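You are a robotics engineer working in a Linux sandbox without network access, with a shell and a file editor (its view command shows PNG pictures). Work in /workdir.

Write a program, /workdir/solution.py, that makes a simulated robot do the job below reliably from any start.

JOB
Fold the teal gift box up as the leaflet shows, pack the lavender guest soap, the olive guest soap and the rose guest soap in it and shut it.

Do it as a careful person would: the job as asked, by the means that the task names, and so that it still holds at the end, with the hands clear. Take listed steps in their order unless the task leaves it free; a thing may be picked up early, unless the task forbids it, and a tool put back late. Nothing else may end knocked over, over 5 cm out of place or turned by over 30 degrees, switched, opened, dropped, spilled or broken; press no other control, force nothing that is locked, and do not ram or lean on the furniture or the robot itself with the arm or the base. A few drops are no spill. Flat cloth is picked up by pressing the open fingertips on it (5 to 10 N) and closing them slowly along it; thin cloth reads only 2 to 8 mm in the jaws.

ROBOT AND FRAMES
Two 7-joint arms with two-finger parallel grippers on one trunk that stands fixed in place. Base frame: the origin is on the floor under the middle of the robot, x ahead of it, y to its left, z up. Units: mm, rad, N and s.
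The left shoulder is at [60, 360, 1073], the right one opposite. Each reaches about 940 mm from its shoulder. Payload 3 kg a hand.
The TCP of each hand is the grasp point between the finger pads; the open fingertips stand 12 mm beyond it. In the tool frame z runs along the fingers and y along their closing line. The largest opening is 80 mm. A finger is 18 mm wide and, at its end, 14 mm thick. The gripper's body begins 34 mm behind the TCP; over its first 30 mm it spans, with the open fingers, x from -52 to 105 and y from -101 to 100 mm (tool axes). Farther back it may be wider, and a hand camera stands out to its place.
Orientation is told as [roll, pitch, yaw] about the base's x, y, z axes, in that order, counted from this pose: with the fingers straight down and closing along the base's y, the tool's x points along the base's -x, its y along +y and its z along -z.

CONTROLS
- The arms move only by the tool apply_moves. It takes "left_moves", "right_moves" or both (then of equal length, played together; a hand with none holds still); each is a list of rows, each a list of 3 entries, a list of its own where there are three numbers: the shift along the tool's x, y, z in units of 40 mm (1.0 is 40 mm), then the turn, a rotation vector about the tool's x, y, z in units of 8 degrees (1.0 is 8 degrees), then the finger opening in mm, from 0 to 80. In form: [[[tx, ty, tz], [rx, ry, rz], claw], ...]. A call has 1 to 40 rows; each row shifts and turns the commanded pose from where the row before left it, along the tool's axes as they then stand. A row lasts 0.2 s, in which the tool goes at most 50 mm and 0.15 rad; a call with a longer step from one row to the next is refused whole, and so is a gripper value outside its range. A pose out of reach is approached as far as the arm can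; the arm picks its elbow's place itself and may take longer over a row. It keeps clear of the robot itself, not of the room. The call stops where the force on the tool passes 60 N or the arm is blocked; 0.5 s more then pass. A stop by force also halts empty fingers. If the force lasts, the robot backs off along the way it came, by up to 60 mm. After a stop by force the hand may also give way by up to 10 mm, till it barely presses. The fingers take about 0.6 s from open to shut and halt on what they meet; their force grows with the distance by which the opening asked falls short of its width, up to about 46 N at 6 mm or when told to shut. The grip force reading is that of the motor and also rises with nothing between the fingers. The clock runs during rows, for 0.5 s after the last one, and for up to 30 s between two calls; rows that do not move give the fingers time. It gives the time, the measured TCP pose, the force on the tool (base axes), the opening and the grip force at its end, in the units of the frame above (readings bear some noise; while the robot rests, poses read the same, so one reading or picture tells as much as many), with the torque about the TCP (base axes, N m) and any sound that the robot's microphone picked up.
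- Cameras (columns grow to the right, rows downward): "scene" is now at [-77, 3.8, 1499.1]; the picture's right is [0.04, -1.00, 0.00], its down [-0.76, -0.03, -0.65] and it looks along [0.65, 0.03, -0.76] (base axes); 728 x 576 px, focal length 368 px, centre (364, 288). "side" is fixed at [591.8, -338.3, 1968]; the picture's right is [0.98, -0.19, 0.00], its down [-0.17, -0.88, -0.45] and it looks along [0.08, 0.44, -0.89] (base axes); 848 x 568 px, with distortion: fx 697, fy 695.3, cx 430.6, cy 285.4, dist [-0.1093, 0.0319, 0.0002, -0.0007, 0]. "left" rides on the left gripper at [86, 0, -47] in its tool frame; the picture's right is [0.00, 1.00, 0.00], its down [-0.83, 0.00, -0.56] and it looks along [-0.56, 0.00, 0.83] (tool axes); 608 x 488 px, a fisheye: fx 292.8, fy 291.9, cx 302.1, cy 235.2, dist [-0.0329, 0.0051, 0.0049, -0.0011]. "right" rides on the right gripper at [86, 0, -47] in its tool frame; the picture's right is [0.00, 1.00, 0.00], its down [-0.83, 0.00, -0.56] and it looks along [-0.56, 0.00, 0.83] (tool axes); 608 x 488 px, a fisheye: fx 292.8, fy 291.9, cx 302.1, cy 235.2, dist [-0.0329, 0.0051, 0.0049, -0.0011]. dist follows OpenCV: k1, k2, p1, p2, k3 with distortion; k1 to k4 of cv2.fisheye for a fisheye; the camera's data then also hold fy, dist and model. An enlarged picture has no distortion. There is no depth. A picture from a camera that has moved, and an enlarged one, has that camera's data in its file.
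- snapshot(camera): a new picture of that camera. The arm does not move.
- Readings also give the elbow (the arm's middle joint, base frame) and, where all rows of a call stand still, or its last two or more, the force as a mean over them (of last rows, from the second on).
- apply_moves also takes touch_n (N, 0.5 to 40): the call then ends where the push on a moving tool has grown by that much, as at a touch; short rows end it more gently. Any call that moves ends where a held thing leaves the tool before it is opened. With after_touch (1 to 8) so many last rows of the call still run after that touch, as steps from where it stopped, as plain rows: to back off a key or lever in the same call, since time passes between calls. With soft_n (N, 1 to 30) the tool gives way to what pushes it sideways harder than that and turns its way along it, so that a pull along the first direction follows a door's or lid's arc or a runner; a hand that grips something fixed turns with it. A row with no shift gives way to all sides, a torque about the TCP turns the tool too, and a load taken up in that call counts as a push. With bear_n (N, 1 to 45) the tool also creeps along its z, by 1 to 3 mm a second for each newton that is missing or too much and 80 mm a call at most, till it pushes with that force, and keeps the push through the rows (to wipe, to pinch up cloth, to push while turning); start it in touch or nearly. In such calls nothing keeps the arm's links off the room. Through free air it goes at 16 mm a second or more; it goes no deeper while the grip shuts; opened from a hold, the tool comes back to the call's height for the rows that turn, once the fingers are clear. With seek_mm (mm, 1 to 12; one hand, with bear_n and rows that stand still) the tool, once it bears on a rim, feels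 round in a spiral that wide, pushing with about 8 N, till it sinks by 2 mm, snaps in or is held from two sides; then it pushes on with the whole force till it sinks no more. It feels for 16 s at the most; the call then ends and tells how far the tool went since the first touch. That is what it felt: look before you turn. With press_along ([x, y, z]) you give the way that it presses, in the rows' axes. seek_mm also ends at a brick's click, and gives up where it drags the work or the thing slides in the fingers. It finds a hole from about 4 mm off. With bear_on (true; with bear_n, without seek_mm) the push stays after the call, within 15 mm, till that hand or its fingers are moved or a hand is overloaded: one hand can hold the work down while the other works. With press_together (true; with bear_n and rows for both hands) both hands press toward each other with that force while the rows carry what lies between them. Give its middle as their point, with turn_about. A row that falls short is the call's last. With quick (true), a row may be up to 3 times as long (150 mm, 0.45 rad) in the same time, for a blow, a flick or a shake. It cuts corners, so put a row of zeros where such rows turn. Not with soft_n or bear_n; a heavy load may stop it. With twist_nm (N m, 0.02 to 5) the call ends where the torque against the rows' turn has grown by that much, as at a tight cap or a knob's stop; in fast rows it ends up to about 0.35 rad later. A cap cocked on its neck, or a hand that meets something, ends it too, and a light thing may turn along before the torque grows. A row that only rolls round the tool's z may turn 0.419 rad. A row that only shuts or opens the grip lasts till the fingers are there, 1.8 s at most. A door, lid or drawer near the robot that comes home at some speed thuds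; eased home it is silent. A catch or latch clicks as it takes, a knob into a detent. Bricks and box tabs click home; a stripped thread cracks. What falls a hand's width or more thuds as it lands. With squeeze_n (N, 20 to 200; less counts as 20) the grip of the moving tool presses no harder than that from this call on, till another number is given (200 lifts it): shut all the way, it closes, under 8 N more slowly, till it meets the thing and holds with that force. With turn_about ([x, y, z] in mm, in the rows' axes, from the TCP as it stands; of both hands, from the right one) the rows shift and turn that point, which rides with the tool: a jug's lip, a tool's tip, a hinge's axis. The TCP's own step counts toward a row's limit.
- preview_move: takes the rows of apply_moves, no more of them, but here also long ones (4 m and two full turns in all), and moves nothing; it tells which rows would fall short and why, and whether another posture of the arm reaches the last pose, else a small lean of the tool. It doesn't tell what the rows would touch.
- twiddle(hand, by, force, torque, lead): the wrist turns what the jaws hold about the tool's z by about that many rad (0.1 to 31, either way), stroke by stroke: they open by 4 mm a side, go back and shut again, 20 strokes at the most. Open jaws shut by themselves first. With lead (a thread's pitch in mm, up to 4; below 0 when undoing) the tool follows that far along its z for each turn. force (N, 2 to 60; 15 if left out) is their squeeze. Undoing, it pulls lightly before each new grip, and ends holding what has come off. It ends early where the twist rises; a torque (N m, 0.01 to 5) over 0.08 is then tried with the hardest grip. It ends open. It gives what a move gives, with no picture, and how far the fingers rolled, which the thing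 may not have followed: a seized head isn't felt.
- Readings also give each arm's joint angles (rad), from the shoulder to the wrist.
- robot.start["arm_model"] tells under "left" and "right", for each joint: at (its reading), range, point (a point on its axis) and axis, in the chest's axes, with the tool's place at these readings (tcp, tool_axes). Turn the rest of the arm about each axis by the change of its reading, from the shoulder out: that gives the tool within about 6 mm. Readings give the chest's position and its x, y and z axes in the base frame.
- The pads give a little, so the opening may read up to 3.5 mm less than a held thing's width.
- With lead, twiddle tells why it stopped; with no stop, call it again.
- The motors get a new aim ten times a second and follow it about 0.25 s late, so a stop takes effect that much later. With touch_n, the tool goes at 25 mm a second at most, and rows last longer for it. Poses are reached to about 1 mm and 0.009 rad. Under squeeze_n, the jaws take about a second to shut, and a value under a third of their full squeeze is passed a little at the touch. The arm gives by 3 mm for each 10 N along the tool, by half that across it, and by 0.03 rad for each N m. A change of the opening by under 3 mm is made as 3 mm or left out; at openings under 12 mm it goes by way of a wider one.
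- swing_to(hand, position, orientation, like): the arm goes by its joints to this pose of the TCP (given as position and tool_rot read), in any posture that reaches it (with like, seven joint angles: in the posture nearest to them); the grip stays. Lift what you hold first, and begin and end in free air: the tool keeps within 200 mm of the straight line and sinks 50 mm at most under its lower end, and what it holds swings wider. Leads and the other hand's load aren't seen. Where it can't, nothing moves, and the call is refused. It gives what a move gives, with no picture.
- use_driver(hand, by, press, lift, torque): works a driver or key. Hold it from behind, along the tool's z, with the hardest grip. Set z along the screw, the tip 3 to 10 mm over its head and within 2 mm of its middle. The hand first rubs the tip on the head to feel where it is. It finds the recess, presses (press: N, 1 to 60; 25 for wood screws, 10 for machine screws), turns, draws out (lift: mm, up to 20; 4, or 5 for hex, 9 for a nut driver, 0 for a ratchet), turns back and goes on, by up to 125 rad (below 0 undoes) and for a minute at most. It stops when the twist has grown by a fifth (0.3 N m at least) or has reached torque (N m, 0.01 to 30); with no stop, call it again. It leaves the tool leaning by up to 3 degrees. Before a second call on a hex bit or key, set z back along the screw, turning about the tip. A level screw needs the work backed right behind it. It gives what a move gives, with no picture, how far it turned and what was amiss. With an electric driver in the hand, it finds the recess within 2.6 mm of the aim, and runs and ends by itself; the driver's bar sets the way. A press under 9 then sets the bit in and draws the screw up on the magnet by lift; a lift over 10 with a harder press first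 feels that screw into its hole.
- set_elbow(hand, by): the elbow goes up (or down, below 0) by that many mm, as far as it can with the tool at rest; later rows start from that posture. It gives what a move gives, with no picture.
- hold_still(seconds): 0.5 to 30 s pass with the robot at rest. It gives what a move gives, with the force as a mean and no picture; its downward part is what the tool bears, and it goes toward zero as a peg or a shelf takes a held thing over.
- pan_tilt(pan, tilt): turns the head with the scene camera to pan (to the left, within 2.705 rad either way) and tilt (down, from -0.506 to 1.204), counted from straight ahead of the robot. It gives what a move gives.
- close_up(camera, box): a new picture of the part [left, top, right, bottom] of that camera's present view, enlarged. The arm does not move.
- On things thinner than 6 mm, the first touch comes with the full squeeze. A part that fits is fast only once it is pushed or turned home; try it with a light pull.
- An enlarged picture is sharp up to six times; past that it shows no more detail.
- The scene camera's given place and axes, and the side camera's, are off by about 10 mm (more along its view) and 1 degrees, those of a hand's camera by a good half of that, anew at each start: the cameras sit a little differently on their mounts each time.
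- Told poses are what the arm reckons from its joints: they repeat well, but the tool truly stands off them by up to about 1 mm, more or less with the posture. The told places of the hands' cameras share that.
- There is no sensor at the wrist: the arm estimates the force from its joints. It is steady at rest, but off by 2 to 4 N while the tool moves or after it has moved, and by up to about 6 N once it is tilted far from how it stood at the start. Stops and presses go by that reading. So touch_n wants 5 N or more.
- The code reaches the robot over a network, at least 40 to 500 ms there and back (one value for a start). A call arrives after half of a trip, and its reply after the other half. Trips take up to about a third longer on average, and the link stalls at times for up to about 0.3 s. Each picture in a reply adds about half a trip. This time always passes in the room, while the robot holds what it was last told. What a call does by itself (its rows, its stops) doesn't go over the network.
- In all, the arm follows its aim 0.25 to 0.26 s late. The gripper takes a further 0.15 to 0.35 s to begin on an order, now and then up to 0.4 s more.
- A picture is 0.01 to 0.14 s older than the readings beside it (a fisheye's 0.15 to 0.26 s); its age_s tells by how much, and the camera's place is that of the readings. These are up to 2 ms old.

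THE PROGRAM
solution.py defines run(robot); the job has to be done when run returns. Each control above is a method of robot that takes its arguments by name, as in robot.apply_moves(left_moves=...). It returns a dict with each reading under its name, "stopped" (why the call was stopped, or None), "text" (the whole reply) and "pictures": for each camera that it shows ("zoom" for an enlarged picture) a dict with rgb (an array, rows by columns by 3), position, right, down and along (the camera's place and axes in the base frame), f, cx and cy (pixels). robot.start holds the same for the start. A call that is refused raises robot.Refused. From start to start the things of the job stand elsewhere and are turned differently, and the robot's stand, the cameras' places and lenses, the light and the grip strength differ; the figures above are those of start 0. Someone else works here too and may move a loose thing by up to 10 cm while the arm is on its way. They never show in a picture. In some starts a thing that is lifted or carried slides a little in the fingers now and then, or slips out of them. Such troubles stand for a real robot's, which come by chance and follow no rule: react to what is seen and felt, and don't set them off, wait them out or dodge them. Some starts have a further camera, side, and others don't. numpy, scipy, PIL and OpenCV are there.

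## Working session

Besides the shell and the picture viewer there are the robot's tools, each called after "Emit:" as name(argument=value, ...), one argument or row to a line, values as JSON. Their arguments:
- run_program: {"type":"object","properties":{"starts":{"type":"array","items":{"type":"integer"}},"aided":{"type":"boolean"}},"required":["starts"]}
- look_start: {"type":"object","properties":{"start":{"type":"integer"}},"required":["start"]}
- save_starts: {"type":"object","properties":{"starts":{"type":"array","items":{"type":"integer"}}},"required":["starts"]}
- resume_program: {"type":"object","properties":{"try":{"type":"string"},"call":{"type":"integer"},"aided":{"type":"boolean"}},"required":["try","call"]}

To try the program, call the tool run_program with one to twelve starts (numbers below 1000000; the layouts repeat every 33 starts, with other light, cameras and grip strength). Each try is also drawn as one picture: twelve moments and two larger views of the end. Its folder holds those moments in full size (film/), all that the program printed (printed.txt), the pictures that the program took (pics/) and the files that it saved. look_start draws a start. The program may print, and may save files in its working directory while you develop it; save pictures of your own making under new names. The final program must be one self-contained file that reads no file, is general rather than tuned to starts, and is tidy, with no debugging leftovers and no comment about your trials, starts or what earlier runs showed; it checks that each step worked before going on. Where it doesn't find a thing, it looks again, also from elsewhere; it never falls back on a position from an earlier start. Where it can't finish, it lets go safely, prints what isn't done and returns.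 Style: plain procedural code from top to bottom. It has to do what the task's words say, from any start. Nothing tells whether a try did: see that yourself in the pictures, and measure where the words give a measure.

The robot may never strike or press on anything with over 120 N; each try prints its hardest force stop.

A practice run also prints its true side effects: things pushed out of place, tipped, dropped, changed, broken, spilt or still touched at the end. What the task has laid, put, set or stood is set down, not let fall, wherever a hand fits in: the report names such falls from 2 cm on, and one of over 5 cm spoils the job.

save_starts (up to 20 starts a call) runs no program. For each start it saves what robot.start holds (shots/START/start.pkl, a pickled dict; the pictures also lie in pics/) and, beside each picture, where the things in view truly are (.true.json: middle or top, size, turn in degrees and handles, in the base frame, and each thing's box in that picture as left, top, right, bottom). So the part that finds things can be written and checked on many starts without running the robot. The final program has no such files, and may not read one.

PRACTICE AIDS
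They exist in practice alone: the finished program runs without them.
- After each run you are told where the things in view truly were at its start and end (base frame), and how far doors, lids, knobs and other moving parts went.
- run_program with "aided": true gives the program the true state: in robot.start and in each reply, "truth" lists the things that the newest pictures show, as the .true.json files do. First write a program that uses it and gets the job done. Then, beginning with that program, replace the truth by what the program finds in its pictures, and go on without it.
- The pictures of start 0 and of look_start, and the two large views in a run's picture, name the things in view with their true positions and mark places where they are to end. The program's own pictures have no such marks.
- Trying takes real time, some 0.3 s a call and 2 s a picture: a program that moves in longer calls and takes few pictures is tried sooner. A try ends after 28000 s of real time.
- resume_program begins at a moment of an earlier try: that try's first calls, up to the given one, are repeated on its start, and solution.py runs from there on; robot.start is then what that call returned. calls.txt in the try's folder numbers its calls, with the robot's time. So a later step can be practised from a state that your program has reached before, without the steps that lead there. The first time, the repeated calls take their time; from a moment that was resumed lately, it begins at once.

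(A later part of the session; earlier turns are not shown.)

```bash
cd /workdir && ls && wc -l src/*.py && cat src/p1_base.py
```

```text
b.sh
dev
l.sh
pics
r.sh
rf.sh
runs
shots
solution.py
src
src_bak_045
src_bak_052
start0
tools_truth.py
x.sh
     35 src/d1.py
      1 src/m1.py
      2 src/m2.py
    321 src/p1_base.py
    186 src/p2_vision.py
    151 src/p3_table.py
    126 src/p4_look.py
    233 src/p5_walls.py
    135 src/p6_lid.py
    230 src/p7_soaps.py
     56 src/p8_run.py
     71 src/tail.py
   1547 total
"""Folds the teal gift box as its leaflet shows, packs the three guest soaps in it and shuts it.

Lengths are in mm and angles in degrees. The box's frame has its origin under the middle of the
box's floor, with x along the long side, y toward the lid and z up.
"""
from functools import partial
from itertools import product
from types import SimpleNamespace

import cv2
import numpy as np
from scipy.optimize import least_squares
from scipy.spatial.transform import Rotation

HANDS = ("left", "right")
SHOULDER = {"left": np.array([60.0, 360.0]), "right": np.array([60.0, -360.0])}
PARK = {"left": (350.0, 480.0, 1060.0), "right": (345.0, -280.0, 1110.0)}
PARKED_ELBOW = {"left": 55, "right": 0}
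ELBOW_OUT = {"left": 42, "right": 18}  # leaves room between the wrists where both hands work on the box
UP = np.array([0.0, 0.0, 1.0])
TIP = (0.0, 0.0, 12.0)  # between the fingertips, in the tool's frame
FINGER_HALF_WIDTH = 8.7
FINGER_THICKNESS = 13.0

S = SimpleNamespace()  # the robot, its last readings and what is known of the things


class Stuck(Exception):
    """A step cannot go on."""


# ---------------------------------------------------------------- geometry

def cos(angle):
    return np.cos(np.radians(angle))


def sin(angle):
    return np.sin(np.radians(angle))


def toward(heading):
    return np.stack([cos(heading), sin(heading), np.zeros_like(heading)], -1)


def heading_of(vector):
    return np.degrees(np.arctan2(vector[..., 1], vector[..., 0]))


def wrap(angle, period=360):
    return (angle + period / 2) % period - period / 2


def length(vector):
    return np.linalg.norm(vector, axis=-1)


def frame(place=(0, 0, 0), turn=(0, 0, 0)):
    matrix = np.eye(4)
    matrix[:3, :3] = Rotation.from_rotvec(np.radians(turn)).as_matrix()
    matrix[:3, 3] = place
    return matrix


def turned_about(point, turn):
    return frame(point, turn) @ frame(-np.asarray(point))


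def turn_of(matrix):
    return np.degrees(Rotation.from_matrix(matrix[:3, :3]).as_rotvec())


def carried(matrix, points):
    return np.asarray(points) @ matrix[:3, :3].T + matrix[:3, 3]


# ---------------------------------------------------------------- the box

CARD = 3.0
BACK_CREASE = np.array([0.0, 61.7, 1.5])
LID_CREASE = np.array([0.0, 61.7, 49.5])  # with the back wall up
FRONT = -58.0  # y of the middle of the finished front wall
RIM = 51.0
BACK_BEND = 42.5  # the angle that the back wall springs back to from square
KEPT_BEND = 0.58  # the part of a deep bend that stays when the card springs back
BALANCE = np.array([0.0, 46.0, 0.0])  # the flat blank's centre of mass
SIDES = {"left": -1, "right": 1}


def make_panels():
    """Each panel's parent, a point of its crease, the way it points and its outline, all as laid flat."""
    def whole(half):
        return half + [(-x, y) for x, y in reversed(half)]

    panels = {
        "floor": (None, (0, 0), (0, 1), whole([(96.5, -61.6), (96.5, 61.7)])),
        "front wall": ("floor", (0, -61.6), (0, -1), whole([(96.5, -109.6), (96.5, -61.6)])),
        "wall top": ("front wall", (0, -109.6), (0, -1), whole([(93.8, -116.4), (93.8, -109.6)])),
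        "inner wall": ("wall top", (0, -116.4), (0, -1),
                       whole([(35, -162.2), (38, -165), (68, -165), (71, -162.2), (91, -162.2), (93.8, -116.4)])),
        "back wall": ("floor", (0, 61.7), (0, 1), whole([(96.5, 61.7), (96.5, 109.7)])),
        "lid": ("back wall", (0, 109.7), (0, 1), whole([(92, 109.7), (92, 222.7)])),
        "flap": ("lid", (0, 222.7), (0, 1), whole([(87, 222.7), (75, 262.7)])),
    }
    for side, s in SIDES.items():
        for part, parent, crease, out, outline in (
                ("side", "floor", (96.5, 0), (1, 0), [(96.5, -58.2), (144.4, -58.2), (144.4, 58.2), (96.5, 58.2)]),
                ("front ear", f"{side} side", (120, -58.2), (0, -1),
                 [(99.5, -58.2), (99.5, -117.8), (132.6, -117.8), (142.5, -98), (142.5, -58.2)]),
                ("back ear", f"{side} side", (120, 58.2), (0, 1),
                 [(142.5, 58.2), (142.5, 94), (132.6, 114), (99.5, 114), (99.5, 58.2)]),
                ("wing", "lid", (92, 180), (1, 0),
                 [(92, 115), (103, 119), (118, 135), (129, 154), (132, 165), (132, 200.5), (92, 216.5)])):
            panels[f"{side} {part}"] = (parent, (s * crease[0], crease[1]), (s * out[0], out[1]),
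                                        [(s * x, y) for x, y in outline[::s]])
    return panels


PANELS = make_panels()


def ground_frame():
    """The box's frame as it would be with the floor on the table."""
    return frame((S.box["x"], S.box["y"], S.box["z"]), (0, 0, S.box["yaw"]))


def tray_frame():
    """The frame of the box's floor. Tipped by 0 the box stands on its floor, and by 1 it rests on its back wall."""
    return ground_frame() @ turned_about(BACK_CREASE, (-S.box["tipped"] * S.box["back wall"], 0, 0))


def box_faces():
    """Both faces of each panel in the base frame, anticlockwise as seen from outside."""
    placed = {None: tray_frame()}
    faces = []
    for name, (parent, crease, out, outline) in PANELS.items():
        placed[name] = placed[parent] @ turned_about((*crease, CARD / 2), S.box[name] * np.cross((*out, 0), UP))
        under = np.pad(np.array(outline, float), ((0, 0), (0, 1)))
        faces += [carried(placed[name], under + CARD * UP), carried(placed[name], under[::-1])]
    return faces


# ---------------------------------------------------------------- moving

def tool(hand):
    matrix = frame(S.read[hand + "_position"])
    matrix[:3, :3] = Rotation.from_euler("xyz", S.read[hand + "_tool_rot"]).as_matrix() * [-1, 1, -1]
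    return matrix


def where(hand, corner=TIP):
    """Where a corner of the hand is, in the box's frame."""
    return carried(np.linalg.inv(ground_frame()) @ tool(hand), corner)


def attitude(heading, lean=(0, 0)):
    """Tool axes with the fingers down, the camera toward the heading and the wrist leant toward x and y."""
    z = -np.array([*np.tan(np.radians(lean)), 1.0])
    z /= length(z)
    y = np.cross(z, toward(heading))
    y /= length(y)
    return np.column_stack([np.cross(y, z), y, z])


def spot(point, axes, opening, corner=TIP, within=None):
    """A waypoint that puts a corner of the hand on a point of the box's frame, or of the frame given."""
    matrix = frame(np.asarray(point) - axes @ corner)
    matrix[:3, :3] = axes
    return (ground_frame() if within is None else within) @ matrix, opening


def shifted(hand, shift=(0, 0, 0), opening=None):
    """A waypoint at a shift, along the box's axes, from where the hand is aimed."""
    return frame(ground_frame()[:3, :3] @ shift) @ S.aim[hand], S.opening[hand] if opening is None else opening


def play(paths, **options):
    """Runs one row for each waypoint of each hand's path, and tells whether the hands got to the end."""
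    moves = {}
    for hand, path in paths.items():
        rows = moves[hand + "_moves"] = []
        for pose, opening in path:
            step = np.linalg.inv(S.aim[hand]) @ pose
            rows.append([(step[:3, 3] / 40).tolist(), (turn_of(step) / 8).tolist(), float(opening)])
            S.aim[hand], S.opening[hand] = pose, opening
    S.read = S.robot.apply_moves(**moves, **options)
    S.clicks += str(S.read.get("heard", "")).count("click")
    arrived = not S.read["stopped"]
    for hand in paths:
        force = length(S.read[hand + "_ft_force"])
        miss = np.linalg.inv(tool(hand)) @ S.aim[hand]
        arrived = arrived and length(miss[:3, 3]) < 5 + 0.35 * force and length(turn_of(miss)) < 5
        # Under a load the tool stands off its aim, and the next rows count from the aim.
        if not arrived or force < 5 or "bear_n" in options:
            S.aim[hand] = tool(hand)
    return arrived


def move(hand, *waypoints, step=35, **options):
    """Goes straight from waypoint to waypoint, and tells whether the hand got to the end."""
    path, last = [], S.aim[hand]
    for pose, opening in waypoints:
        leg = np.linalg.inv(last) @ pose
        shift, turn = leg[:3, 3], turn_of(leg)
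        rows = int(max(length(shift) / step, length(turn) / 8)) + 1
        path += [(last @ frame(shift * k / rows, turn * k / rows), opening) for k in range(1, rows + 1)]
        last = pose
    return all(play({hand: path[k:k + 40]}, **options) for k in range(0, len(path), 40))


def go(hand, *waypoints, **options):
    if not move(hand, *waypoints, **options):
        raise Stuck(f"the {hand} hand did not get where it was sent ({S.read['stopped'] or 'it fell short'})")


def grip(hand, opening, **options):
    """Opens or shuts the fingers and gives the opening that they came to."""
    move(hand, shifted(hand, opening=opening), **options)
    return S.read[hand + "_gripper_width"]


def touch_down(hand, depth, step=1.5):
    if move(hand, shifted(hand, -depth * UP), step=step, touch_n=6) or not S.read["stopped"]:
        raise Stuck(f"the {hand} hand felt nothing under it")


def bear(hand, force, along=-UP, **options):
    """Presses along a direction of the box's frame."""
    along = tool(hand)[:3, :3].T @ ground_frame()[:3, :3] @ along
    play({hand: [shifted(hand)] * 6}, bear_n=force, press_along=along.tolist(), **options)


def wait(seconds):
    S.read = S.robot.hold_still(seconds=seconds)


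def rise(hand, height):
    """Lifts the fingertips to a height over the table, first easing off what they press on."""
    if length(S.read[hand + "_ft_force"]) > 8:
        move(hand, shifted(hand, 20 * UP), step=8)
        S.aim[hand] = tool(hand)
    if where(hand)[2] < height - 5:
        move(hand, shifted(hand, (height - where(hand)[2]) * UP), step=20)


def wrist_turn(hand, pose):
    """How far the wrist is turned from the middle of its range."""
    return wrap(heading_of(pose[:3, 0]) - heading_of(SHOULDER[hand] - pose[:2, 3]) - 45 * SIDES[hand])


def clear_height():
    return max(100, np.vstack(box_faces())[:, 2].max() - S.box["z"] + 50)


def posture(hand, pose, swivel):
    """Joint angles, in rad, that put the tool at a pose with the elbow swung outward by an angle."""
    model, side = S.arm_model[hand], SIDES[hand]

    def misses(angles):
        link, joints = frame(S.read["chest position"]), []
        for point, axis, turn in zip(model["point"], np.array(model["axis"]), np.degrees(angles - model["at"])):
            joints.append(carried(link, point))
            link = link @ turned_about(point, turn * axis)
        elbow, wrist = joints[3] - joints[0], joints[4] - joints[0]
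        out = np.cross(wrist, UP)
        swung = np.degrees(np.arctan2(side * elbow @ out, elbow @ np.cross(out, wrist) / length(wrist)))
        askew = link[:3, :3] @ np.transpose(model["tool_axes"]) - pose[:3, :3]
        return [*(carried(link, model["tcp"]) - pose[:3, 3]), *(100 * askew.ravel()), swung - swivel]

    bearing = side * heading_of(pose[:2, 3] - SHOULDER[hand])
    guess = [bearing - 1.6 * swivel, 45, 1.5 * swivel, 120, -1.5 * swivel, 55, -side * wrist_turn(hand, pose) - 45]
    angles = least_squares(misses, np.radians(guess), max_nfev=40).x
    if swivel and angles[1] < 0:  # the shoulder's three joints give the same posture in two ways
        angles[:3] = angles[:3] * [1, -1, 1] + [np.pi, 0, np.pi]
    middle = np.mean(model["range"], 1)
    return middle + wrap(angles - middle, 2 * np.pi)


def swing(hand, pose, swivel=0):
    """Goes through free air by the joints, and tells whether the robot found a way."""
    orientation = Rotation.from_matrix(pose[:3, :3] * [-1, 1, -1]).as_euler("xyz")
    try:
        S.read = S.robot.swing_to(hand=hand, position=pose[:3, 3].tolist(), orientation=orientation.tolist(),
                                  like=posture(hand, pose, swivel).tolist())
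    except S.robot.Refused:
        return False
    S.aim[hand] = tool(hand)
    return True


def is_parked(hand):
    return length(tool(hand)[:3, 3] - PARK[hand]) < 10


def travel(hand, waypoint, height=None, elbow_out=True):
    """Goes up, across and down to a waypoint, with the wrist turning the way that its joint allows."""
    height, (end, opening) = height or clear_height(), waypoint
    over = frame(max(0, S.box["z"] + height - carried(end, TIP)[2]) * UP) @ end
    way = over[:3, 3] - PARK[hand]
    if is_parked(hand) and length(way) > 10:
        move(hand, (frame(0.4 * way) @ S.aim[hand], opening), step=45)
        swing(hand, frame(-0.08 * way) @ over, ELBOW_OUT[hand] * elbow_out)
    rise(hand, height)
    start = S.aim[hand]
    turn = wrist_turn(hand, end) - wrist_turn(hand, start)
    turn += wrap(heading_of(end[:3, 0]) - heading_of(start[:3, 0]) - turn)
    halfway = frame((over[:3, 3] - start[:3, 3]) / 2) @ turned_about(start[:3, 3], turn / 2 * UP) @ start
    go(hand, *[(pose, opening) for pose in ([halfway] if abs(turn) > 120 else []) + [over, end]])


def park(*hands):
    """Takes the arms out of the scene camera's view of the work."""
    hands = [hand for hand in hands if not is_parked(hand)]
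    for hand in hands:
        rise(hand, clear_height() + 20)
    for hand in hands:
        pose, opening = spot(PARK[hand], attitude(180), S.opening[hand], (0, 0, 0), np.eye(4))
        swing(hand, frame(0.4 * (tool(hand)[:3, 3] - PARK[hand])) @ pose, PARKED_ELBOW[hand])
        travel(hand, (pose, opening))
```

```bash
cd /workdir && cat src/p5_walls.py
```

```text
# ---------------------------------------------------------------- folding the walls

def come_down(hand, point, axes, gap, corner=TIP, droop=0):
    """Lowers the shut fingers beside the card till they are just clear of the table, and gives that height."""
    travel(hand, spot(point + 7 * UP, axes, 0, corner))
    beyond_table = move(hand, shifted(hand, -11 * UP), step=1, touch_n=5)
    table = 0.6 - droop if beyond_table else where(hand, corner)[2]
    if table > 2.8:
        raise Stuck("the fingers came down on something")
    move(hand, spot(point + (table + gap) * UP, axes, 0, corner))
    return table + gap


def push_blank(hand, contact, inward, heading, distance):
    """Pushes the flat blank along the table by its edge."""
    facing = 180 + 55 * SIDES[hand] - S.box["yaw"]
    axes = attitude(facing + wrap(inward - facing, 180))
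    tip = np.append(contact, 0) - FINGER_HALF_WIDTH * toward(inward)
    tip[2] = come_down(hand, tip - 14 * toward(inward), axes, 1.3)
    path = []
    for part in np.linspace(0, 1, 9):
        x, y, turn = push_result(contact, heading, part * distance)
        path.append(spot(tip, axes, 0, within=ground_frame() @ frame((x, y, 0), turn * UP)))
    move(hand, *path, step=5, touch_n=10)
    x, y, turn = push_result(contact, heading, max(0, (where(hand) - tip) @ toward(heading)))
    S.box["x"], S.box["y"] = laid(box_place(), [(x, y)])[0]
    S.box["yaw"] += turn
    move(hand, shifted(hand, 3 * UP - 8 * toward(inward)))


def place_blank():
    """Pushes the blank to where both hands can work on it, and corrects the cameras' places there."""
    goal = best_place(FOR_WALLS, slid=False)
    good = min(25, merit(goal, FOR_WALLS) - 6)
    for _ in range(16):
        push = plan_push(goal) if merit(box_place(), FOR_WALLS) < good else None
        if push is None:
            break
        push_blank(*push)
        look()
    if merit(box_place(), FOR_WALLS) < good - 25:
        raise Stuck("the flat box is not where both hands reach it")
    middle = carried(ground_frame(), BALANCE)
    if (fit_box(view_from_above("left", middle), place_unknowns(S.box), 10) < 0.5 or not align_scene_camera()
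            or fit_box(view_from_above("right", middle), mount_unknowns("right"), 30) < 0.5):
        raise Stuck("the views of the flat box do not agree")


def side_of(hand):
    """The sign of the box's x on this hand's side."""
    return SIDES[hand] if sin(S.box["yaw"]) < 0 else -SIDES[hand]


def other(hand):
    return HANDS[1 - HANDS.index(hand)]


def outward(hand, lean, turn=0):
    """The attitude in which the two hands fit side by side: the camera and the wrist to the outside."""
    return attitude(90 - 90 * side_of(hand) + turn, (side_of(hand) * lean, 0))


def press_on(hand, point, axes, opening, force, corner=TIP):
    travel(hand, spot(point + 9 * UP, axes, opening, corner))
    touch_down(hand, 16)
    if where(hand, corner)[2] > point[2] + 6:
        raise Stuck(f"the {hand} hand came down on something")
    bear(hand, force, bear_on=True)


def hold_down(hand, x, y, lean, opening, force=25):
    """Presses the card to the table, x from the middle on the hand's own side."""
    press_on(hand, (side_of(hand) * x, y, CARD), outward(hand, lean), opening, force)


def leading_corner(axes, out, opening=0):
    """The edge of the fingertips that leads when they move against the direction out."""
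    across = -np.round(axes.T @ out)[:2] * [FINGER_HALF_WIDTH, FINGER_THICKNESS + opening / 2]
    return (*across, TIP[2])


def lift_edge(hand, crease, out, width, heading, angle):
    """Presses the fingertips against a flat panel's edge and takes it up, so that it stays off the table."""
    axes = attitude(heading, -3 * out[:2])
    corner = leading_corner(axes, out)
    for gap, droop in ((0.8, 0), (0.6, 4), (0.4, 6)):
        come_down(hand, crease + (width + 6) * out, axes, gap, corner, droop)
        bear(hand, 12, -out)
        caught = (where(hand, corner) - crease) @ out > width - 8
        if caught:
            # The arc widens a little, so that the pressure eases and the card does not buckle.
            arc = [(width + a / 40) * (sin(a) * UP + cos(a) * out) - width * out for a in range(3, angle + 1, 3)]
            move(hand, *[shifted(hand, shift) for shift in arc], step=4)
        move(hand, spot(crease + (width + 16) * out + 30 * UP, axes, 0, corner), step=12)
        if caught:
            return
    raise Stuck("the fingers did not catch the card's edge")


def behind_panel(width, angle):
    """How far out from the crease and how high the fingertips stand to push a panel over to this angle."""
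    radius = np.interp(angle, [70, 90, 110], [width, width - 8, width - 12])
    out = radius * cos(angle) + CARD / 2 * sin(angle) - np.interp(angle, [0, 70, 130, 170], [3, 0, 0, 6])
    return out, max(2.5, radius * sin(angle) + CARD / 2 * (1 - cos(angle)) - np.interp(angle, [70, 90], [8, 0]))


def fold_panel(hand, name, crease, out, width, headings, lean, angle, seconds):
    """Lifts a flat panel, pushes it well past where it is to stay, and holds it while the crease sets."""
    def at(along, height, part):
        axes = attitude(headings[1], (side_of(hand) * lean * min(1, part), 0))
        return spot(crease + along * out + height * UP, axes, 0, leading_corner(axes, out))

    out, lies_flat = toward(out), S.box[name] < 15
    expect({name: KEPT_BEND * angle})
    if lies_flat:
        lift_edge(hand, crease, out, width, headings[0], 45)
    else:
        travel(hand, at(width + 16, 30, 0))
    go(hand, at(width + 16, 30, 0), at(width + 8, 2.5, 0))
    move(hand, *[at(*behind_panel(width, a), a / 90) for a in range(10, angle + 1, 5)], step=5, touch_n=16)
    if (where(hand) - crease) @ out > behind_panel(width, angle - 15)[0] + 22:
        raise Stuck(f"the {name} was not pushed far enough")
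    wait(seconds)
    rise(hand, 100)
    look()
    if S.box[name] < KEPT_BEND * angle - 20:
        raise Stuck(f"the {name} did not stay folded")


def fold_side(hand):
    hold_down(other(hand), 50, 0, 12, 50, 22)
    out = 90 - 90 * side_of(hand)
    fold_panel(hand, f"{hand} side", (side_of(hand) * 96.5, 0, 0), out, 48, (270, out), 12, 135, 6)


def fold_ear(hand, end, angle):
    """Straddles the side with open fingers and draws the ear at its front (-1) or back (1) end in."""
    side = side_of(hand)

    def at(a, opening, shift=(0, 0, 0)):
        axes = outward(hand, np.interp(a, [110, 140], [12, 5]), -side * end * np.interp(a, [10, 60], [28, 8]))
        radius = np.interp(a, [90, 91, 120, 170], [46, 28.6, 28.6, 60])
        off = np.interp(a, [130, 160], [1.5, 4.5])
        point = np.array([side * (100 - radius * sin(a) + off * cos(a)), end * (58.2 + radius * cos(a) + off * sin(a)), 0])
        point -= axes @ [FINGER_HALF_WIDTH * (1 if a > 90 else -1), opening / 2 * np.sign(axes[1, 1] * end), 0]
        point[2] = np.interp(a, [30, 60, 120, 150], [14, 17, 17, 11])
        return spot(point + shift, axes, opening)

    expect({f"{hand} {'back' if end > 0 else 'front'} ear": KEPT_BEND * angle})
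    travel(hand, at(-10, 80, (side * 12, 0, 48)), 100)
    go(hand, at(-10, 80), step=8, touch_n=10)
    move(hand, *[at(a, 80) for a in range(0, 61, 10)], step=5, touch_n=12)
    grip(hand, 40)
    move(hand, *[at(a, 40) for a in range(90, angle + 1, 10)], step=5, touch_n=18)
    if length(tool(hand)[:3, 3] - at(angle, 40)[0][:3, 3]) > 14:
        raise Stuck("the ear was not drawn in far enough")
    if end > 0:
        wait(5)
    move(hand, *[at(a, 40) for a in range(angle, 109, -10)], step=5)
    move(hand, at(80, 80), at(60, 80), step=5)
    rise(hand, 100)


def fold_ears(hand):
    hold_down(other(hand), 22 if S.box[f"{other(hand)} back ear"] > 45 else 45, 0, 12, 40, 20)
    expect({f"{hand} side": 73})
    fold_ear(hand, 1, 150)
    fold_ear(hand, -1, 130)
    look()


def roll_front():
    """Folds the front wall up and the inner wall over it, and presses the tabs home."""
    hold_down("left", 8, 98, 10, 80)
    crease, out, width = np.array([53, -109.6, 0]), toward(270), 55
    lies_flat = S.box["front wall"] < 25
    expect({"front wall": 90, "wall top": 90, "inner wall": 90})

    def leading(y, z, lean=0):
        axes = attitude(0, (10, -lean))
        return spot((66, y, z), axes, 36, leading_corner(axes, out, 36))

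    def backing(z, lean, opening, slack=0):
        """The outer finger holds the front wall upright while the inner one turns the inner wall down."""
        return spot((66, FRONT - 5 - slack, z), attitude(0, (10, -lean)), opening, (0, max(opening, 10) / 2, TIP[2]))

    arc = [behind_panel(width, a) for a in range(15, 81, 5)]
    if lies_flat:
        lift_edge("right", crease, out, width, 0, 60)
    else:
        travel("right", leading(-205, 30))
    go("right", leading(-205, 30), leading(-200, 6), leading(-175, 5), step=8)
    move("right", *[leading(crease[1] - along, height) for along, height in arc], step=5, touch_n=15)
    move("right", leading(-100, 56, 15), leading(-75, 65, 35), backing(39, 35, 36), step=5, touch_n=25)
    # An ear that the inner wall has drawn in blocks it, and springs back when the wall is eased.
    for force in (22, 25, 28, 31, 34, 34):
        if move("right", backing(30, 0, 36), step=3, touch_n=force):
            break
        move("right", backing(41, 38, 36, 4), backing(39, 35, 36), step=3, touch_n=30)
    else:
        raise Stuck("the inner wall does not go down over the ears")
    # The robot may stop by itself where the inner wall's edge slides off the finger's pad.
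    for _ in range(4):
        if move("right", backing(16, 0, 27), step=3, touch_n=25):
            break
    rise("left", 100)
    for _ in range(3):
        if move("right", backing(12, -6, 27), backing(15, -6, 27), step=3, touch_n=25):
            break
    else:
        raise Stuck("the inner wall does not go down to the floor")
    # The tabs drag on the floor. Rocking the hand as it squeezes lifts the inner wall and lets them slide.
    for _ in range(6):
        move("right", *[backing(16, lean, 0) for lean in (-6, -6, -6, -6, -3, 0, 3, 6, 6)])
        if S.read["right_gripper_width"] < 10.5:
            break
    if S.read["right_gripper_width"] < 5:
        raise Stuck("the fingers did not get the front wall")
    move("right", backing(15, 0, 0))
    press_on("left", (-42, FRONT, RIM + 3), outward("left", 12), 0, 30)
    # With a light squeeze the fingers slide down the front wall and draw the inner wall along.
    grip("right", 0, squeeze_n=20)
    for z in (12, 9, 6, 5, 5, 5, 5):
        if S.clicks < 2:
            move("right", *[backing(z, lean, 0) for lean in (0, -3, -6, -3, 0)])
    grip("right", 30, squeeze_n=200)
    rise("right", 100)
    look()
    if S.clicks < 2 or S.box["front wall"] < 80:
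        raise Stuck("the tabs did not click home")
    S.box.update({name: 90 for name in PANELS if name.endswith(("side", "ear", "top", "inner wall", "front wall"))})
```

```bash
cd /workdir && cat src/p6_lid.py
```

```text
# ---------------------------------------------------------------- back wall, wings and flap

SHUT = {"back wall": 90, "lid": 90, "flap": 90}


def on_front_wall(heading, opening, height=30):
    return spot((0, FRONT, height), attitude(heading), opening, within=tray_frame())


def take_tray(heading):
    """Takes the box by its front wall."""
    travel("left", on_front_wall(heading, 40, 70))
    go("left", on_front_wall(heading, 40), step=8, touch_n=8)
    if not 6 < grip("left", 0) < 14:
        raise Stuck("the fingers did not get the front wall")


def carry_tray(heading, goal):
    """Slides, turns and tips the box that the left hand holds."""
    changes = {key: value - S.box[key] for key, value in goal.items()}
    rows = int(max(abs(change) / {"x": 15, "y": 15, "tipped": 0.04}.get(key, 4) for key, change in changes.items())) + 1
    states, path = [], []
    for left_to_go in np.linspace(1, 0, rows + 1)[1:]:
        S.box.update({key: goal[key] - left_to_go * change for key, change in changes.items()})
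        states.append(dict(S.box))
        path.append(on_front_wall(heading, 0))
    if not move("left", *path) or S.read["left_gripper_width"] < 6:
        S.box.update(states[np.argmin([length(pose[:3, 3] - tool("left")[:3, 3]) for pose, _ in path])])
        S.unchecked["tipped"] = 1
        raise Stuck("the box was not carried all the way")


def leave_tray(heading):
    grip("left", 40)
    go("left", on_front_wall(heading, 40, 75), step=12)
    look()


def bring_tray(needs):
    """Brings the box to a place that suits the next stage of the work."""
    x, y, yaw = best_place(needs)
    turn = wrap(yaw - S.box["yaw"])
    heading = min((0, 180), key=lambda h: abs(wrap(wrist_turn("left", on_front_wall(h, 0)[0]) + turn / 2)))
    take_tray(heading)
    carry_tray(heading, {"x": x, "y": y, "yaw": S.box["yaw"] + turn, "tipped": needs["tipped"]})
    leave_tray(heading)


def fold_back_wall():
    """Tips the tray up against the back wall, which the table holds, and sets it back on its floor."""
    take_tray(180)
    S.unchecked["back wall"] = BACK_BEND
    carry_tray(180, {"tipped": 1, "back wall": 92})
    wait(3)
    carry_tray(180, {"tipped": 0, "back wall": BACK_BEND})
    leave_tray(180)
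    if S.box["back wall"] < BACK_BEND - 12:
        raise Stuck("the back wall did not stay folded")
    S.box["back wall"] = BACK_BEND


def fold_wing(hand):
    side = side_of(hand)
    name = "left wing" if side < 0 else "right wing"
    hold_down(other(hand), 67, 196, 12, 20)
    fold_panel(hand, name, (side * 92, 189, 0), 90 - 90 * side, 40, (90, 90), 0, 170, 5)


def fold_flap():
    """Leaves the flap short of square, so that it will press against the front wall and hold the lid shut."""
    hold_down("left", 12, 148, 8, 36, 30)
    heading = 90 - 90 * side_of("right")
    fold_panel("right", "flap", (side_of("right") * 60, 222.7, 0), 90, 40, (heading, heading), 8, 120, 1)


def tuck_flap():
    """The left hand pushes the lid over while the right one first holds the box and then bends the flap in."""
    def along(angle):
        return np.array([0, cos(angle), sin(angle)])

    def behind_lid(angle, shift=(0, 0, 0)):
        opening, lean = np.interp(angle, [70, 110], [0, 80]), np.interp(angle, [163, 178], [38, 25])
        point = BACK_CREASE + np.interp(angle, [40, 75], [155, 128]) * along(angle)
        if angle > 90:
            point = LID_CREASE + 80 * along(angle)
        return spot(point + CARD / 2 * along(angle - 90) + shift, attitude(180, (0, lean)), opening,
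                    (0, -opening / 2 - FINGER_THICKNESS, TIP[2]))

    def on_flap(lid, flap, gap=CARD / 2):
        point = LID_CREASE + 113 * along(lid) + 21 * along(lid + flap) + gap * along(lid + flap - 90)
        return spot(point, axes, 50, corner)

    axes, corner = attitude(270, (0, -33)), (-FINGER_HALF_WIDTH, 0, TIP[2])
    press_on("right", (0, FRONT - 0.5, RIM), axes, 50, 15, corner)
    first = min(S.box["back wall"] - 9, 80)
    travel("left", behind_lid(first, (0, 15, 0)))
    go("left", *[behind_lid(angle) for angle in np.linspace(first, 90, 20)], touch_n=15)
    go("left", *[behind_lid(angle) for angle in range(95, 151, 5)], touch_n=15)
    move("right", shifted("right", (0, -3, 10)))
    S.aim["right"] = tool("right")
    go("right", shifted("right", (0, -23, 30)), on_flap(150, 60, 14), on_flap(150, 60, 6), step=8)
    angles = [*np.linspace((150, 60), (152, 112), 12), *np.linspace((153, 112), (163, 112), 8)]
    play({"left": [behind_lid(lid) for lid, _ in angles], "right": [on_flap(*both) for both in angles]})
    go("right", shifted("right", (0, -60, 30)), step=20)
    park("right")
    move("left", *[behind_lid(angle) for angle in range(166, 179, 3)], touch_n=15)
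    wait(6)
    go("left", shifted("left", (0, 15, 25)), shifted("left", (0, 130, 35)), step=8)


def lid_angle():
    return S.box["back wall"] + S.box["lid"]


def check_lid(least):
    expect(SHUT)
    rise("left", 200)
    wait(3)
    look()
    if lid_angle() < least:
        raise Stuck("the lid did not stay shut")


def shut_lid():
    if lid_angle() < 160:
        S.unchecked.update(SHUT)
        tuck_flap()
        check_lid(160)
    S.unchecked.update(SHUT)
    travel("left", spot((0, -35, RIM + 45), attitude(90), 60))
    move("left", spot((0, -35, RIM + 1), attitude(90), 60), step=4, touch_n=15)
    wait(4)
    check_lid(174)
```

```bash
cd /workdir && cat src/p2_vision.py src/p3_table.py
```

```text
# ---------------------------------------------------------------- seeing

def make_view(camera, picture):
    pose = frame(picture["position"])
    pose[:3, :3] = np.column_stack([picture["right"], picture["down"], picture["along"]])
    rgb = cv2.GaussianBlur(picture["rgb"].astype(np.float32), (0, 0), 0.8)
    return SimpleNamespace(camera=camera, pose=pose, rgb=rgb, fisheye=picture.get("dist"),
                           focal=np.array([picture["f"], picture.get("fy", picture["f"])]),
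                           centre=np.array([picture["cx"], picture["cy"]]) - 0.5)


def snapshot(camera):
    return make_view(camera, S.robot.snapshot(camera=camera)["pictures"][camera])


def close_up(points, margin):
    """An enlarged view from the scene camera round these points."""
    pixels = project(S.scene, points)
    margin = margin / scale(S.scene, points).mean()
    size = S.scene.rgb.shape[1::-1]
    box = np.clip([pixels.min(0) - margin, pixels.max(0) + margin], 0, size).astype(int)
    return make_view("scene", S.robot.close_up(camera="scene", box=box.ravel().tolist())["pictures"]["zoom"])


def camera_pose(view):
    mount = S.mount[view.camera]
    return view.pose @ frame(mount[:3], mount[3:])


def project(view, points):
    local = carried(np.linalg.inv(camera_pose(view)), points)
    across, depth = local[..., :2], local[..., 2:]
    if view.fisheye is None:
        return view.centre + view.focal * across / np.maximum(depth, 1)
    radius = length(across)[..., None] + 1e-9
    angle = np.arctan2(radius, depth)
    return view.centre + view.focal * across / radius * angle * np.polyval([*view.fisheye[::-1], 1], angle ** 2)


def seen_at(view, pixel, z):
    """The point at this height that a pixel shows."""
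    across = (pixel - view.centre) / view.focal
    if view.fisheye is not None:
        angles = np.linspace(0, 1.5, 100)
        angle = np.interp(length(across), angles * np.polyval([*view.fisheye[::-1], 1], angles ** 2), angles)
        across = across * np.tan(angle) / (length(across) + 1e-9)
    eye = camera_pose(view)
    ray = eye[:3, :3] @ [*across, 1]
    return eye[:3, 3] + ray * (eye[2, 3] - z) / max(-ray[2], 0.05)


def scale(view, points):
    """The mm that a pixel spans at these points."""
    return length(points - view.pose[:3, 3]) / view.focal[0]


def sample(image, pixels, outside=np.nan):
    pixels = pixels.astype(np.float32)
    return cv2.remap(image, pixels[..., 0], pixels[..., 1], cv2.INTER_LINEAR, borderValue=(outside,) * 3)


def tealness(rgb):
    """Above zero where the colour is the box's."""
    return rgb @ np.array([-1.42, 0.5, 0.5], np.float32)


def silhouette(view, faces):
    mask = np.zeros(view.rgb.shape[:2], np.uint8)
    for face in faces:
        cv2.fillPoly(mask, [np.round(project(view, face) * 8).astype(np.int32)], 1, shift=3)
    return mask


def match_outline(view, field, shape, reach):
    """Pairs points on a shape's outline with the nearest places where the field falls through zero.

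    Gives a function that tells how far each pair is apart, and the share of the outline that was found.
    """
    faces = shape()
    corners = np.vstack(faces)
    blends, first = [], 0
    for face in faces:
        if np.cross(face, np.roll(face, -1, 0)).sum(0) @ (view.pose[:3, 3] - face[0]) > 0:
            for k in range(len(face)):
                a, b = first + k, first + (k + 1) % len(face)
                count = int(length(corners[a] - corners[b]) / 4)
                blends += [(a, b, (j + 0.5) / count) for j in range(count)]
        first += len(face)
    a, b, part = (np.array(column) for column in zip(*blends))
    points = corners[a] + (corners[b] - corners[a]) * part[:, None]
    pixels, size = project(view, points), scale(view, points)
    along = project(view, points + (corners[b] - corners[a]) / 100) - pixels
    outward = along[:, ::-1] * [-1, 1] / length(along)[:, None]

    def across(image, offsets):
        return sample(image, pixels[:, None] + (outward / size[:, None])[:, None] * offsets[:, None])

    on_outline = across(silhouette(view, faces).astype(np.float32), np.array([2.5, 6.0])).max(1) < 0.5
    offsets = np.linspace(-reach, reach, 41)
    profile = across(field, offsets)
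    falls = (profile[:, :-1] > 0) & (profile[:, 1:] <= 0)
    found = np.flatnonzero(on_outline & falls.any(1))
    if len(found) == 0:
        return lambda: np.zeros(0), 0.0
    nearest = np.where(falls, abs(offsets[:-1]), np.inf).argmin(1)[found]
    # The edge itself lies at the middle of the field's fall.
    nearby = np.linspace(-4, 4, 17) * size[found, None] + offsets[nearest, None]
    profile = sample(field, pixels[found, None] + (outward / size[:, None])[found, None] * nearby[..., None], 0)
    fall = np.maximum(-np.diff(profile), 1e-3) ** 2
    seen = (fall * (nearby[:, 1:] + nearby[:, :-1]) / 2).sum(1) / fall.sum(1)

    def misses():
        now = np.vstack(shape())
        moved = project(view, now[a] + (now[b] - now[a]) * part[:, None]) - pixels
        return ((moved * outward).sum(1) * size)[found] - seen

    return misses, len(found) / max(1, on_outline.sum())


def adjust(unknowns, measures, tolerance):
    """Changes the unknowns, each (holder, key, spread), till the measures are least, heeding no outliers."""
    guess = np.array([holder[key] for holder, key, _ in unknowns], float)
    stiffness = np.array([spread ** -2.0 for _, _, spread in unknowns])

    def misses(values):
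        for (holder, key, _), value in zip(unknowns, values):
            holder[key] = value
        return np.concatenate([measure() for measure in measures])

    values = guess
    miss = misses(values)
    slopes = np.array([(misses(values + nudge) - miss) / 0.05 for nudge in 0.05 * np.eye(len(guess))])
    for _ in range(4):
        weighted = slopes / (1 + (miss / tolerance) ** 2)
        values = values - np.linalg.solve(weighted @ slopes.T + np.diag(stiffness),
                                          weighted @ miss + stiffness * (values - guess))
        miss = misses(values)


def fit(view, field, shape, unknowns, reach):
    """Fits a shape to a view, and gives the share of its outline that then agrees with the picture."""
    for width in np.geomspace(reach, 3, 7):
        adjust(unknowns, [match_outline(view, field, shape, width)[0]], width / 3)
    return match_outline(view, field, shape, 2.5)[1]


def best_of(trials):
    return max(trials, key=lambda trial: trial[0])


def place_unknowns(thing):
    return [(thing, "x", 50), (thing, "y", 50), (thing, "yaw", 20)]


def overlap(view, faces, patch):
    mask = silhouette(view, faces) > 0
    return (mask & patch).sum() / max(1, (mask | patch).sum())


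def search_box(view, know_height):
    """Lays the box, as it is folded now, on the teal patch of a view that is most like it."""
    teal = cv2.morphologyEx((tealness(view.rgb) > 0).astype(np.uint8), cv2.MORPH_CLOSE, np.ones((3, 3)))
    cv2.fillPoly(teal, cv2.findContours(teal, cv2.RETR_EXTERNAL, cv2.CHAIN_APPROX_SIMPLE)[0], 1)
    _, labels, stats, centres = cv2.connectedComponentsWithStats(teal)
    before, eye = dict(S.box), view.pose[2, 3]
    best = (0, before)
    for label in 1 + np.argsort(-stats[1:, cv2.CC_STAT_AREA])[:3]:
        if length(seen_at(view, centres[label], before["z"])[:2]) > 1200:
            continue
        for yaw in range(-180, 180, 8):
            S.box.update(zip("xy", seen_at(view, centres[label], before["z"])), z=before["z"], yaw=yaw)
            for _ in range(3):
                drawn = cv2.moments(silhouette(view, box_faces()), True)
                if drawn["m00"] == 0:
                    break
                middle = seen_at(view, np.array([drawn["m10"], drawn["m01"]]) / drawn["m00"], S.box["z"])
                if not know_height:
                    too_large = np.sqrt(drawn["m00"] / stats[label, cv2.CC_STAT_AREA])
                    S.box["z"] = eye - np.clip((eye - S.box["z"]) * too_large, 450, 1100)
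                for key, change in zip("xy", seen_at(view, centres[label], S.box["z"]) - middle):
                    S.box[key] += change
            best = best_of([best, (overlap(view, box_faces(), labels == label), dict(S.box))])
    S.box.update(best[1] if best[0] > 0.7 else before)
    return best[0] > 0.7


# ---------------------------------------------------------------- room on the table

CELL = 5
MAP_CORNER = np.array([100, -800])
MAP_SIZE = (220, 360)
BOARD_BORDER = 50  # the soaps' board, which looks much like the table, reaches this far beyond them
FRICTION_RADIUS = 150
# Points on the blank's edge to push at, with the heading into the card.
PUSH_POINTS = [(144.4, -35, 180), (144.4, 35, 180), (142.5, -80, 180), (142.5, 78, 180), (132, 183, 180),
               (0, -162.2, 90), (53, -165, 90), (0, 262.7, 270), (58, 262.7, 270)]

# What each stage needs: the box's yaw against the arms' line of approach, and points of the box's plan
# that have to be free, to lie on the table, and to be within reach of each wrist.
BLANK = [(91, -165), (140, -112), (144, -40), (144, 35), (140, 110), (132, 200), (75, 263), (0, 263), (0, -165),
         (50, -80), (50, 0), (50, 90), (50, 180)]
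ON_THE_WAY = {"room": BLANK, "support": [(60, 46), (35, -5), (35, 100)]}
FOR_WALLS = {"yaw": -90, "room": BLANK + [(180, -90), (180, 0), (180, 90), (70, -200)],
             "support": [(50, -38), (96, 0), (96, 220)],
             "left": [(-50, 98), (-165, 90), (-60, -58)], "right": [(65, 0), (150, 90), (60, -185)]}
TRAY = [(98, -63), (98, -20), (98, 25), (98, 70), (98, 115), (129, 155), (132, 200), (75, 263), (25, 263),
        (0, 150), (0, 30), (0, -63), (50, -63)]
FOR_WINGS = {"yaw": 90, "tipped": 1, "room": TRAY + [(170, 182), (60, 300)], "support": [(96, -30), (85, 215)],
             "left": [(0, 70), (150, 182), (40, 143)], "right": [(-108, 195), (-150, 182), (-60, 290)]}
FOR_LID = {"yaw": 0, "tipped": 0, "room": TRAY + [(40, -110), (0, 300)], "support": [(70, -62), (70, 200)],
           "left": [(45, 0), (-45, 0), (0, 330)], "right": [(45, 0), (-45, 0), (0, -200)]}


def distance_from(mask):
    return cv2.distanceTransform((~mask).astype(np.uint8), cv2.DIST_L2, 5) * CELL


def broad_parts(mask, width):
    return cv2.morphologyEx(mask.astype(np.uint8), cv2.MORPH_OPEN, np.ones((width, width)))


def map_table():
    """Maps how far each place lies inside the table's edge, and how far from the other things on it."""
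    cells = MAP_CORNER + CELL * np.indices(MAP_SIZE).T
    pixels = project(S.scene, np.insert(cells.astype(float), 2, S.box["z"], -1))
    from_box = distance_from(sample(silhouette(S.scene, box_faces()), pixels, 0) > 0)
    colour = np.log(cv2.blur(sample(S.scene.rgb, pixels, 0), (3, 3)) + 1)
    colour -= np.median(colour[(from_box > 15) & (from_box < 60)], 0)
    shade = colour.mean(-1)
    bare = (length(colour - shade[..., None]) < 0.12) & (shade > -0.35) | (from_box < 15)
    labels = cv2.connectedComponents(broad_parts(bare, 13), connectivity=4)[1]
    top = ((labels == np.median(labels[from_box == 0])) & (from_box > 50)).astype(np.uint8)
    top = cv2.fillConvexPoly(top, cv2.convexHull(cv2.findNonZero(top)), 1) > 0
    S.inside = distance_from(~top) - distance_from(top)
    S.room = distance_from(broad_parts((S.inside > 20) & ~bare, 6) > 0)


def mapped(table_map, points):
    cells = np.clip((points - MAP_CORNER) / CELL + 0.5, 0, np.array(MAP_SIZE) - 1).astype(int)
    return table_map[cells[..., 1], cells[..., 0]]


def box_place():
    return np.array([S.box["x"], S.box["y"], S.box["yaw"]])


def laid(places, points):
    """Where points of the box's plan lie on the table, for each of its places (x, y, yaw)."""
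    x, y, yaw = np.moveaxis(places, -1, 0)[..., None]
    a, b = np.asarray(points).T
    return np.stack([x + a * cos(yaw) - b * sin(yaw), y + a * sin(yaw) + b * cos(yaw)], -1)


def mirrored(points):
    return points + [(-x, y) for x, y in points]


def reach_margin(hand, points):
    distance = length(points - SHOULDER[hand])
    return np.minimum(np.minimum(790 - distance, distance - 300), points[..., 0] - 290)


def table_margin(places, needs):
    """By how many mm each place gives the room and the support that a stage of the work needs."""
    room = mapped(S.room, laid(places, mirrored(needs["room"]))).min(-1) - BOARD_BORDER
    return np.minimum(room, mapped(S.inside, laid(places, mirrored(needs["support"]))).min(-1) - 10)


def merit(places, needs):
    """How well each place suits a stage of the work: about its least margin in mm."""
    margins = [table_margin(places, needs), np.full(places.shape[:-1], 50)]
    margins += [reach_margin(hand, laid(places, needs[hand])).min(-1) for hand in HANDS]
    between_arms = np.mean([heading_of(places[..., :2] - SHOULDER[hand]) for hand in HANDS], 0)
    askew = wrap(places[..., 2] - between_arms - needs["yaw"])
    return -8 * np.logaddexp.reduce(-np.array(margins) / 8) - (askew / 8) ** 2


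def best_place(needs, slid=True):
    """The best place for a stage of the work, with a straight way free if the box is to be slid there."""
    places = np.mgrid[380:860:10, -250:500:10, -20:51:5].reshape(3, -1).T + [0, 0, needs["yaw"]]
    merits = merit(places, needs)
    way = places - box_place()
    way[:, 2] = wrap(way[:, 2])
    for part in (0.2, 0.4, 0.6, 0.8) if slid else ():
        room = mapped(S.room, laid(box_place() + part * way, mirrored(TRAY))).min(-1)
        merits += np.minimum(0, room - BOARD_BORDER - 10)
    return places[np.argmax(merits - length(way) / 100)].astype(float)


def push_result(contact, heading, distance):
    """How a push on a point of the flat blank shifts and turns it, in the box's frame."""
    arm = np.append(contact, 0) - BALANCE
    spin = np.cross(arm, toward(heading)) / FRICTION_RADIUS ** 2
    travel_of_middle = distance / length(toward(heading) + np.cross(spin, arm))
    turn = np.degrees(spin * travel_of_middle)
    result = frame(travel_of_middle * toward(heading + turn[2] / 2)) @ turned_about(BALANCE, turn)
    return np.append(result[:2, 3], turn[2])


def plan_push(goal):
    """The first of the few pushes that bring the flat blank nearest to a place, or None if none would help."""
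    pushes = [(contact, inward, inward + slant, distance)
              for x, y, normal in PUSH_POINTS for contact, inward in (((x, y), normal), ((-x, y), 180 - normal))
              for slant in (-20, 0, 20) for distance in (12, 25, 45, 75, 110)]
    fingers = np.array([contact - 25 * toward(inward)[:2] for contact, inward, _, _ in pushes])
    halves, results = (np.array([push_result(contact, heading, part * distance)
                                 for contact, _, heading, distance in pushes]) for part in (0.5, 1))

    def after(places, changes):
        return np.dstack([laid(places, changes[:, :2]), places[:, 2:] + changes[:, 2]])

    def remaining(places):
        off = places - goal
        return np.hypot(length(off[..., :2]), 2.6 * wrap(off[..., 2]))

    places, spent, firsts = box_place()[None], np.zeros(1), None
    best = (remaining(places)[0], None)
    for _ in range(7):
        ends = after(places, results)
        margin = np.minimum(table_margin(ends, ON_THE_WAY), table_margin(after(places, halves), ON_THE_WAY))
        starts = laid(places, fingers)
        margin = np.minimum(margin, mapped(S.room, starts) - BOARD_BORDER)
        strokes = np.array([starts, starts + ends[..., :2] - places[:, None, :2]])
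        reaches = np.array([reach_margin(hand, strokes).min(0) for hand in HANDS])
        too_far = reaches.max(0) < (10 if firsts is None else 25)
        if firsts is None:
            pushes = [(HANDS[k], *push) for k, push in zip(reaches[:, 0].argmax(0), pushes)]
        costs = (spent[:, None] + 5 + np.maximum(0, 30 - margin) ** 2 / 20 + 1000 * too_far).ravel()
        ends = ends.reshape(-1, 3)
        order = np.argsort(costs + remaining(ends))[:3000]
        order = order[np.sort(np.unique(np.round(ends[order] / [14, 14, 5]), axis=0, return_index=True)[1])][:100]
        firsts = order if firsts is None else firsts[order // len(pushes)]
        places, spent = ends[order], costs[order]
        best = min(best, (spent[0] + remaining(places)[0], pushes[firsts[0]]), key=lambda plan: plan[0])
    return best[1]
```

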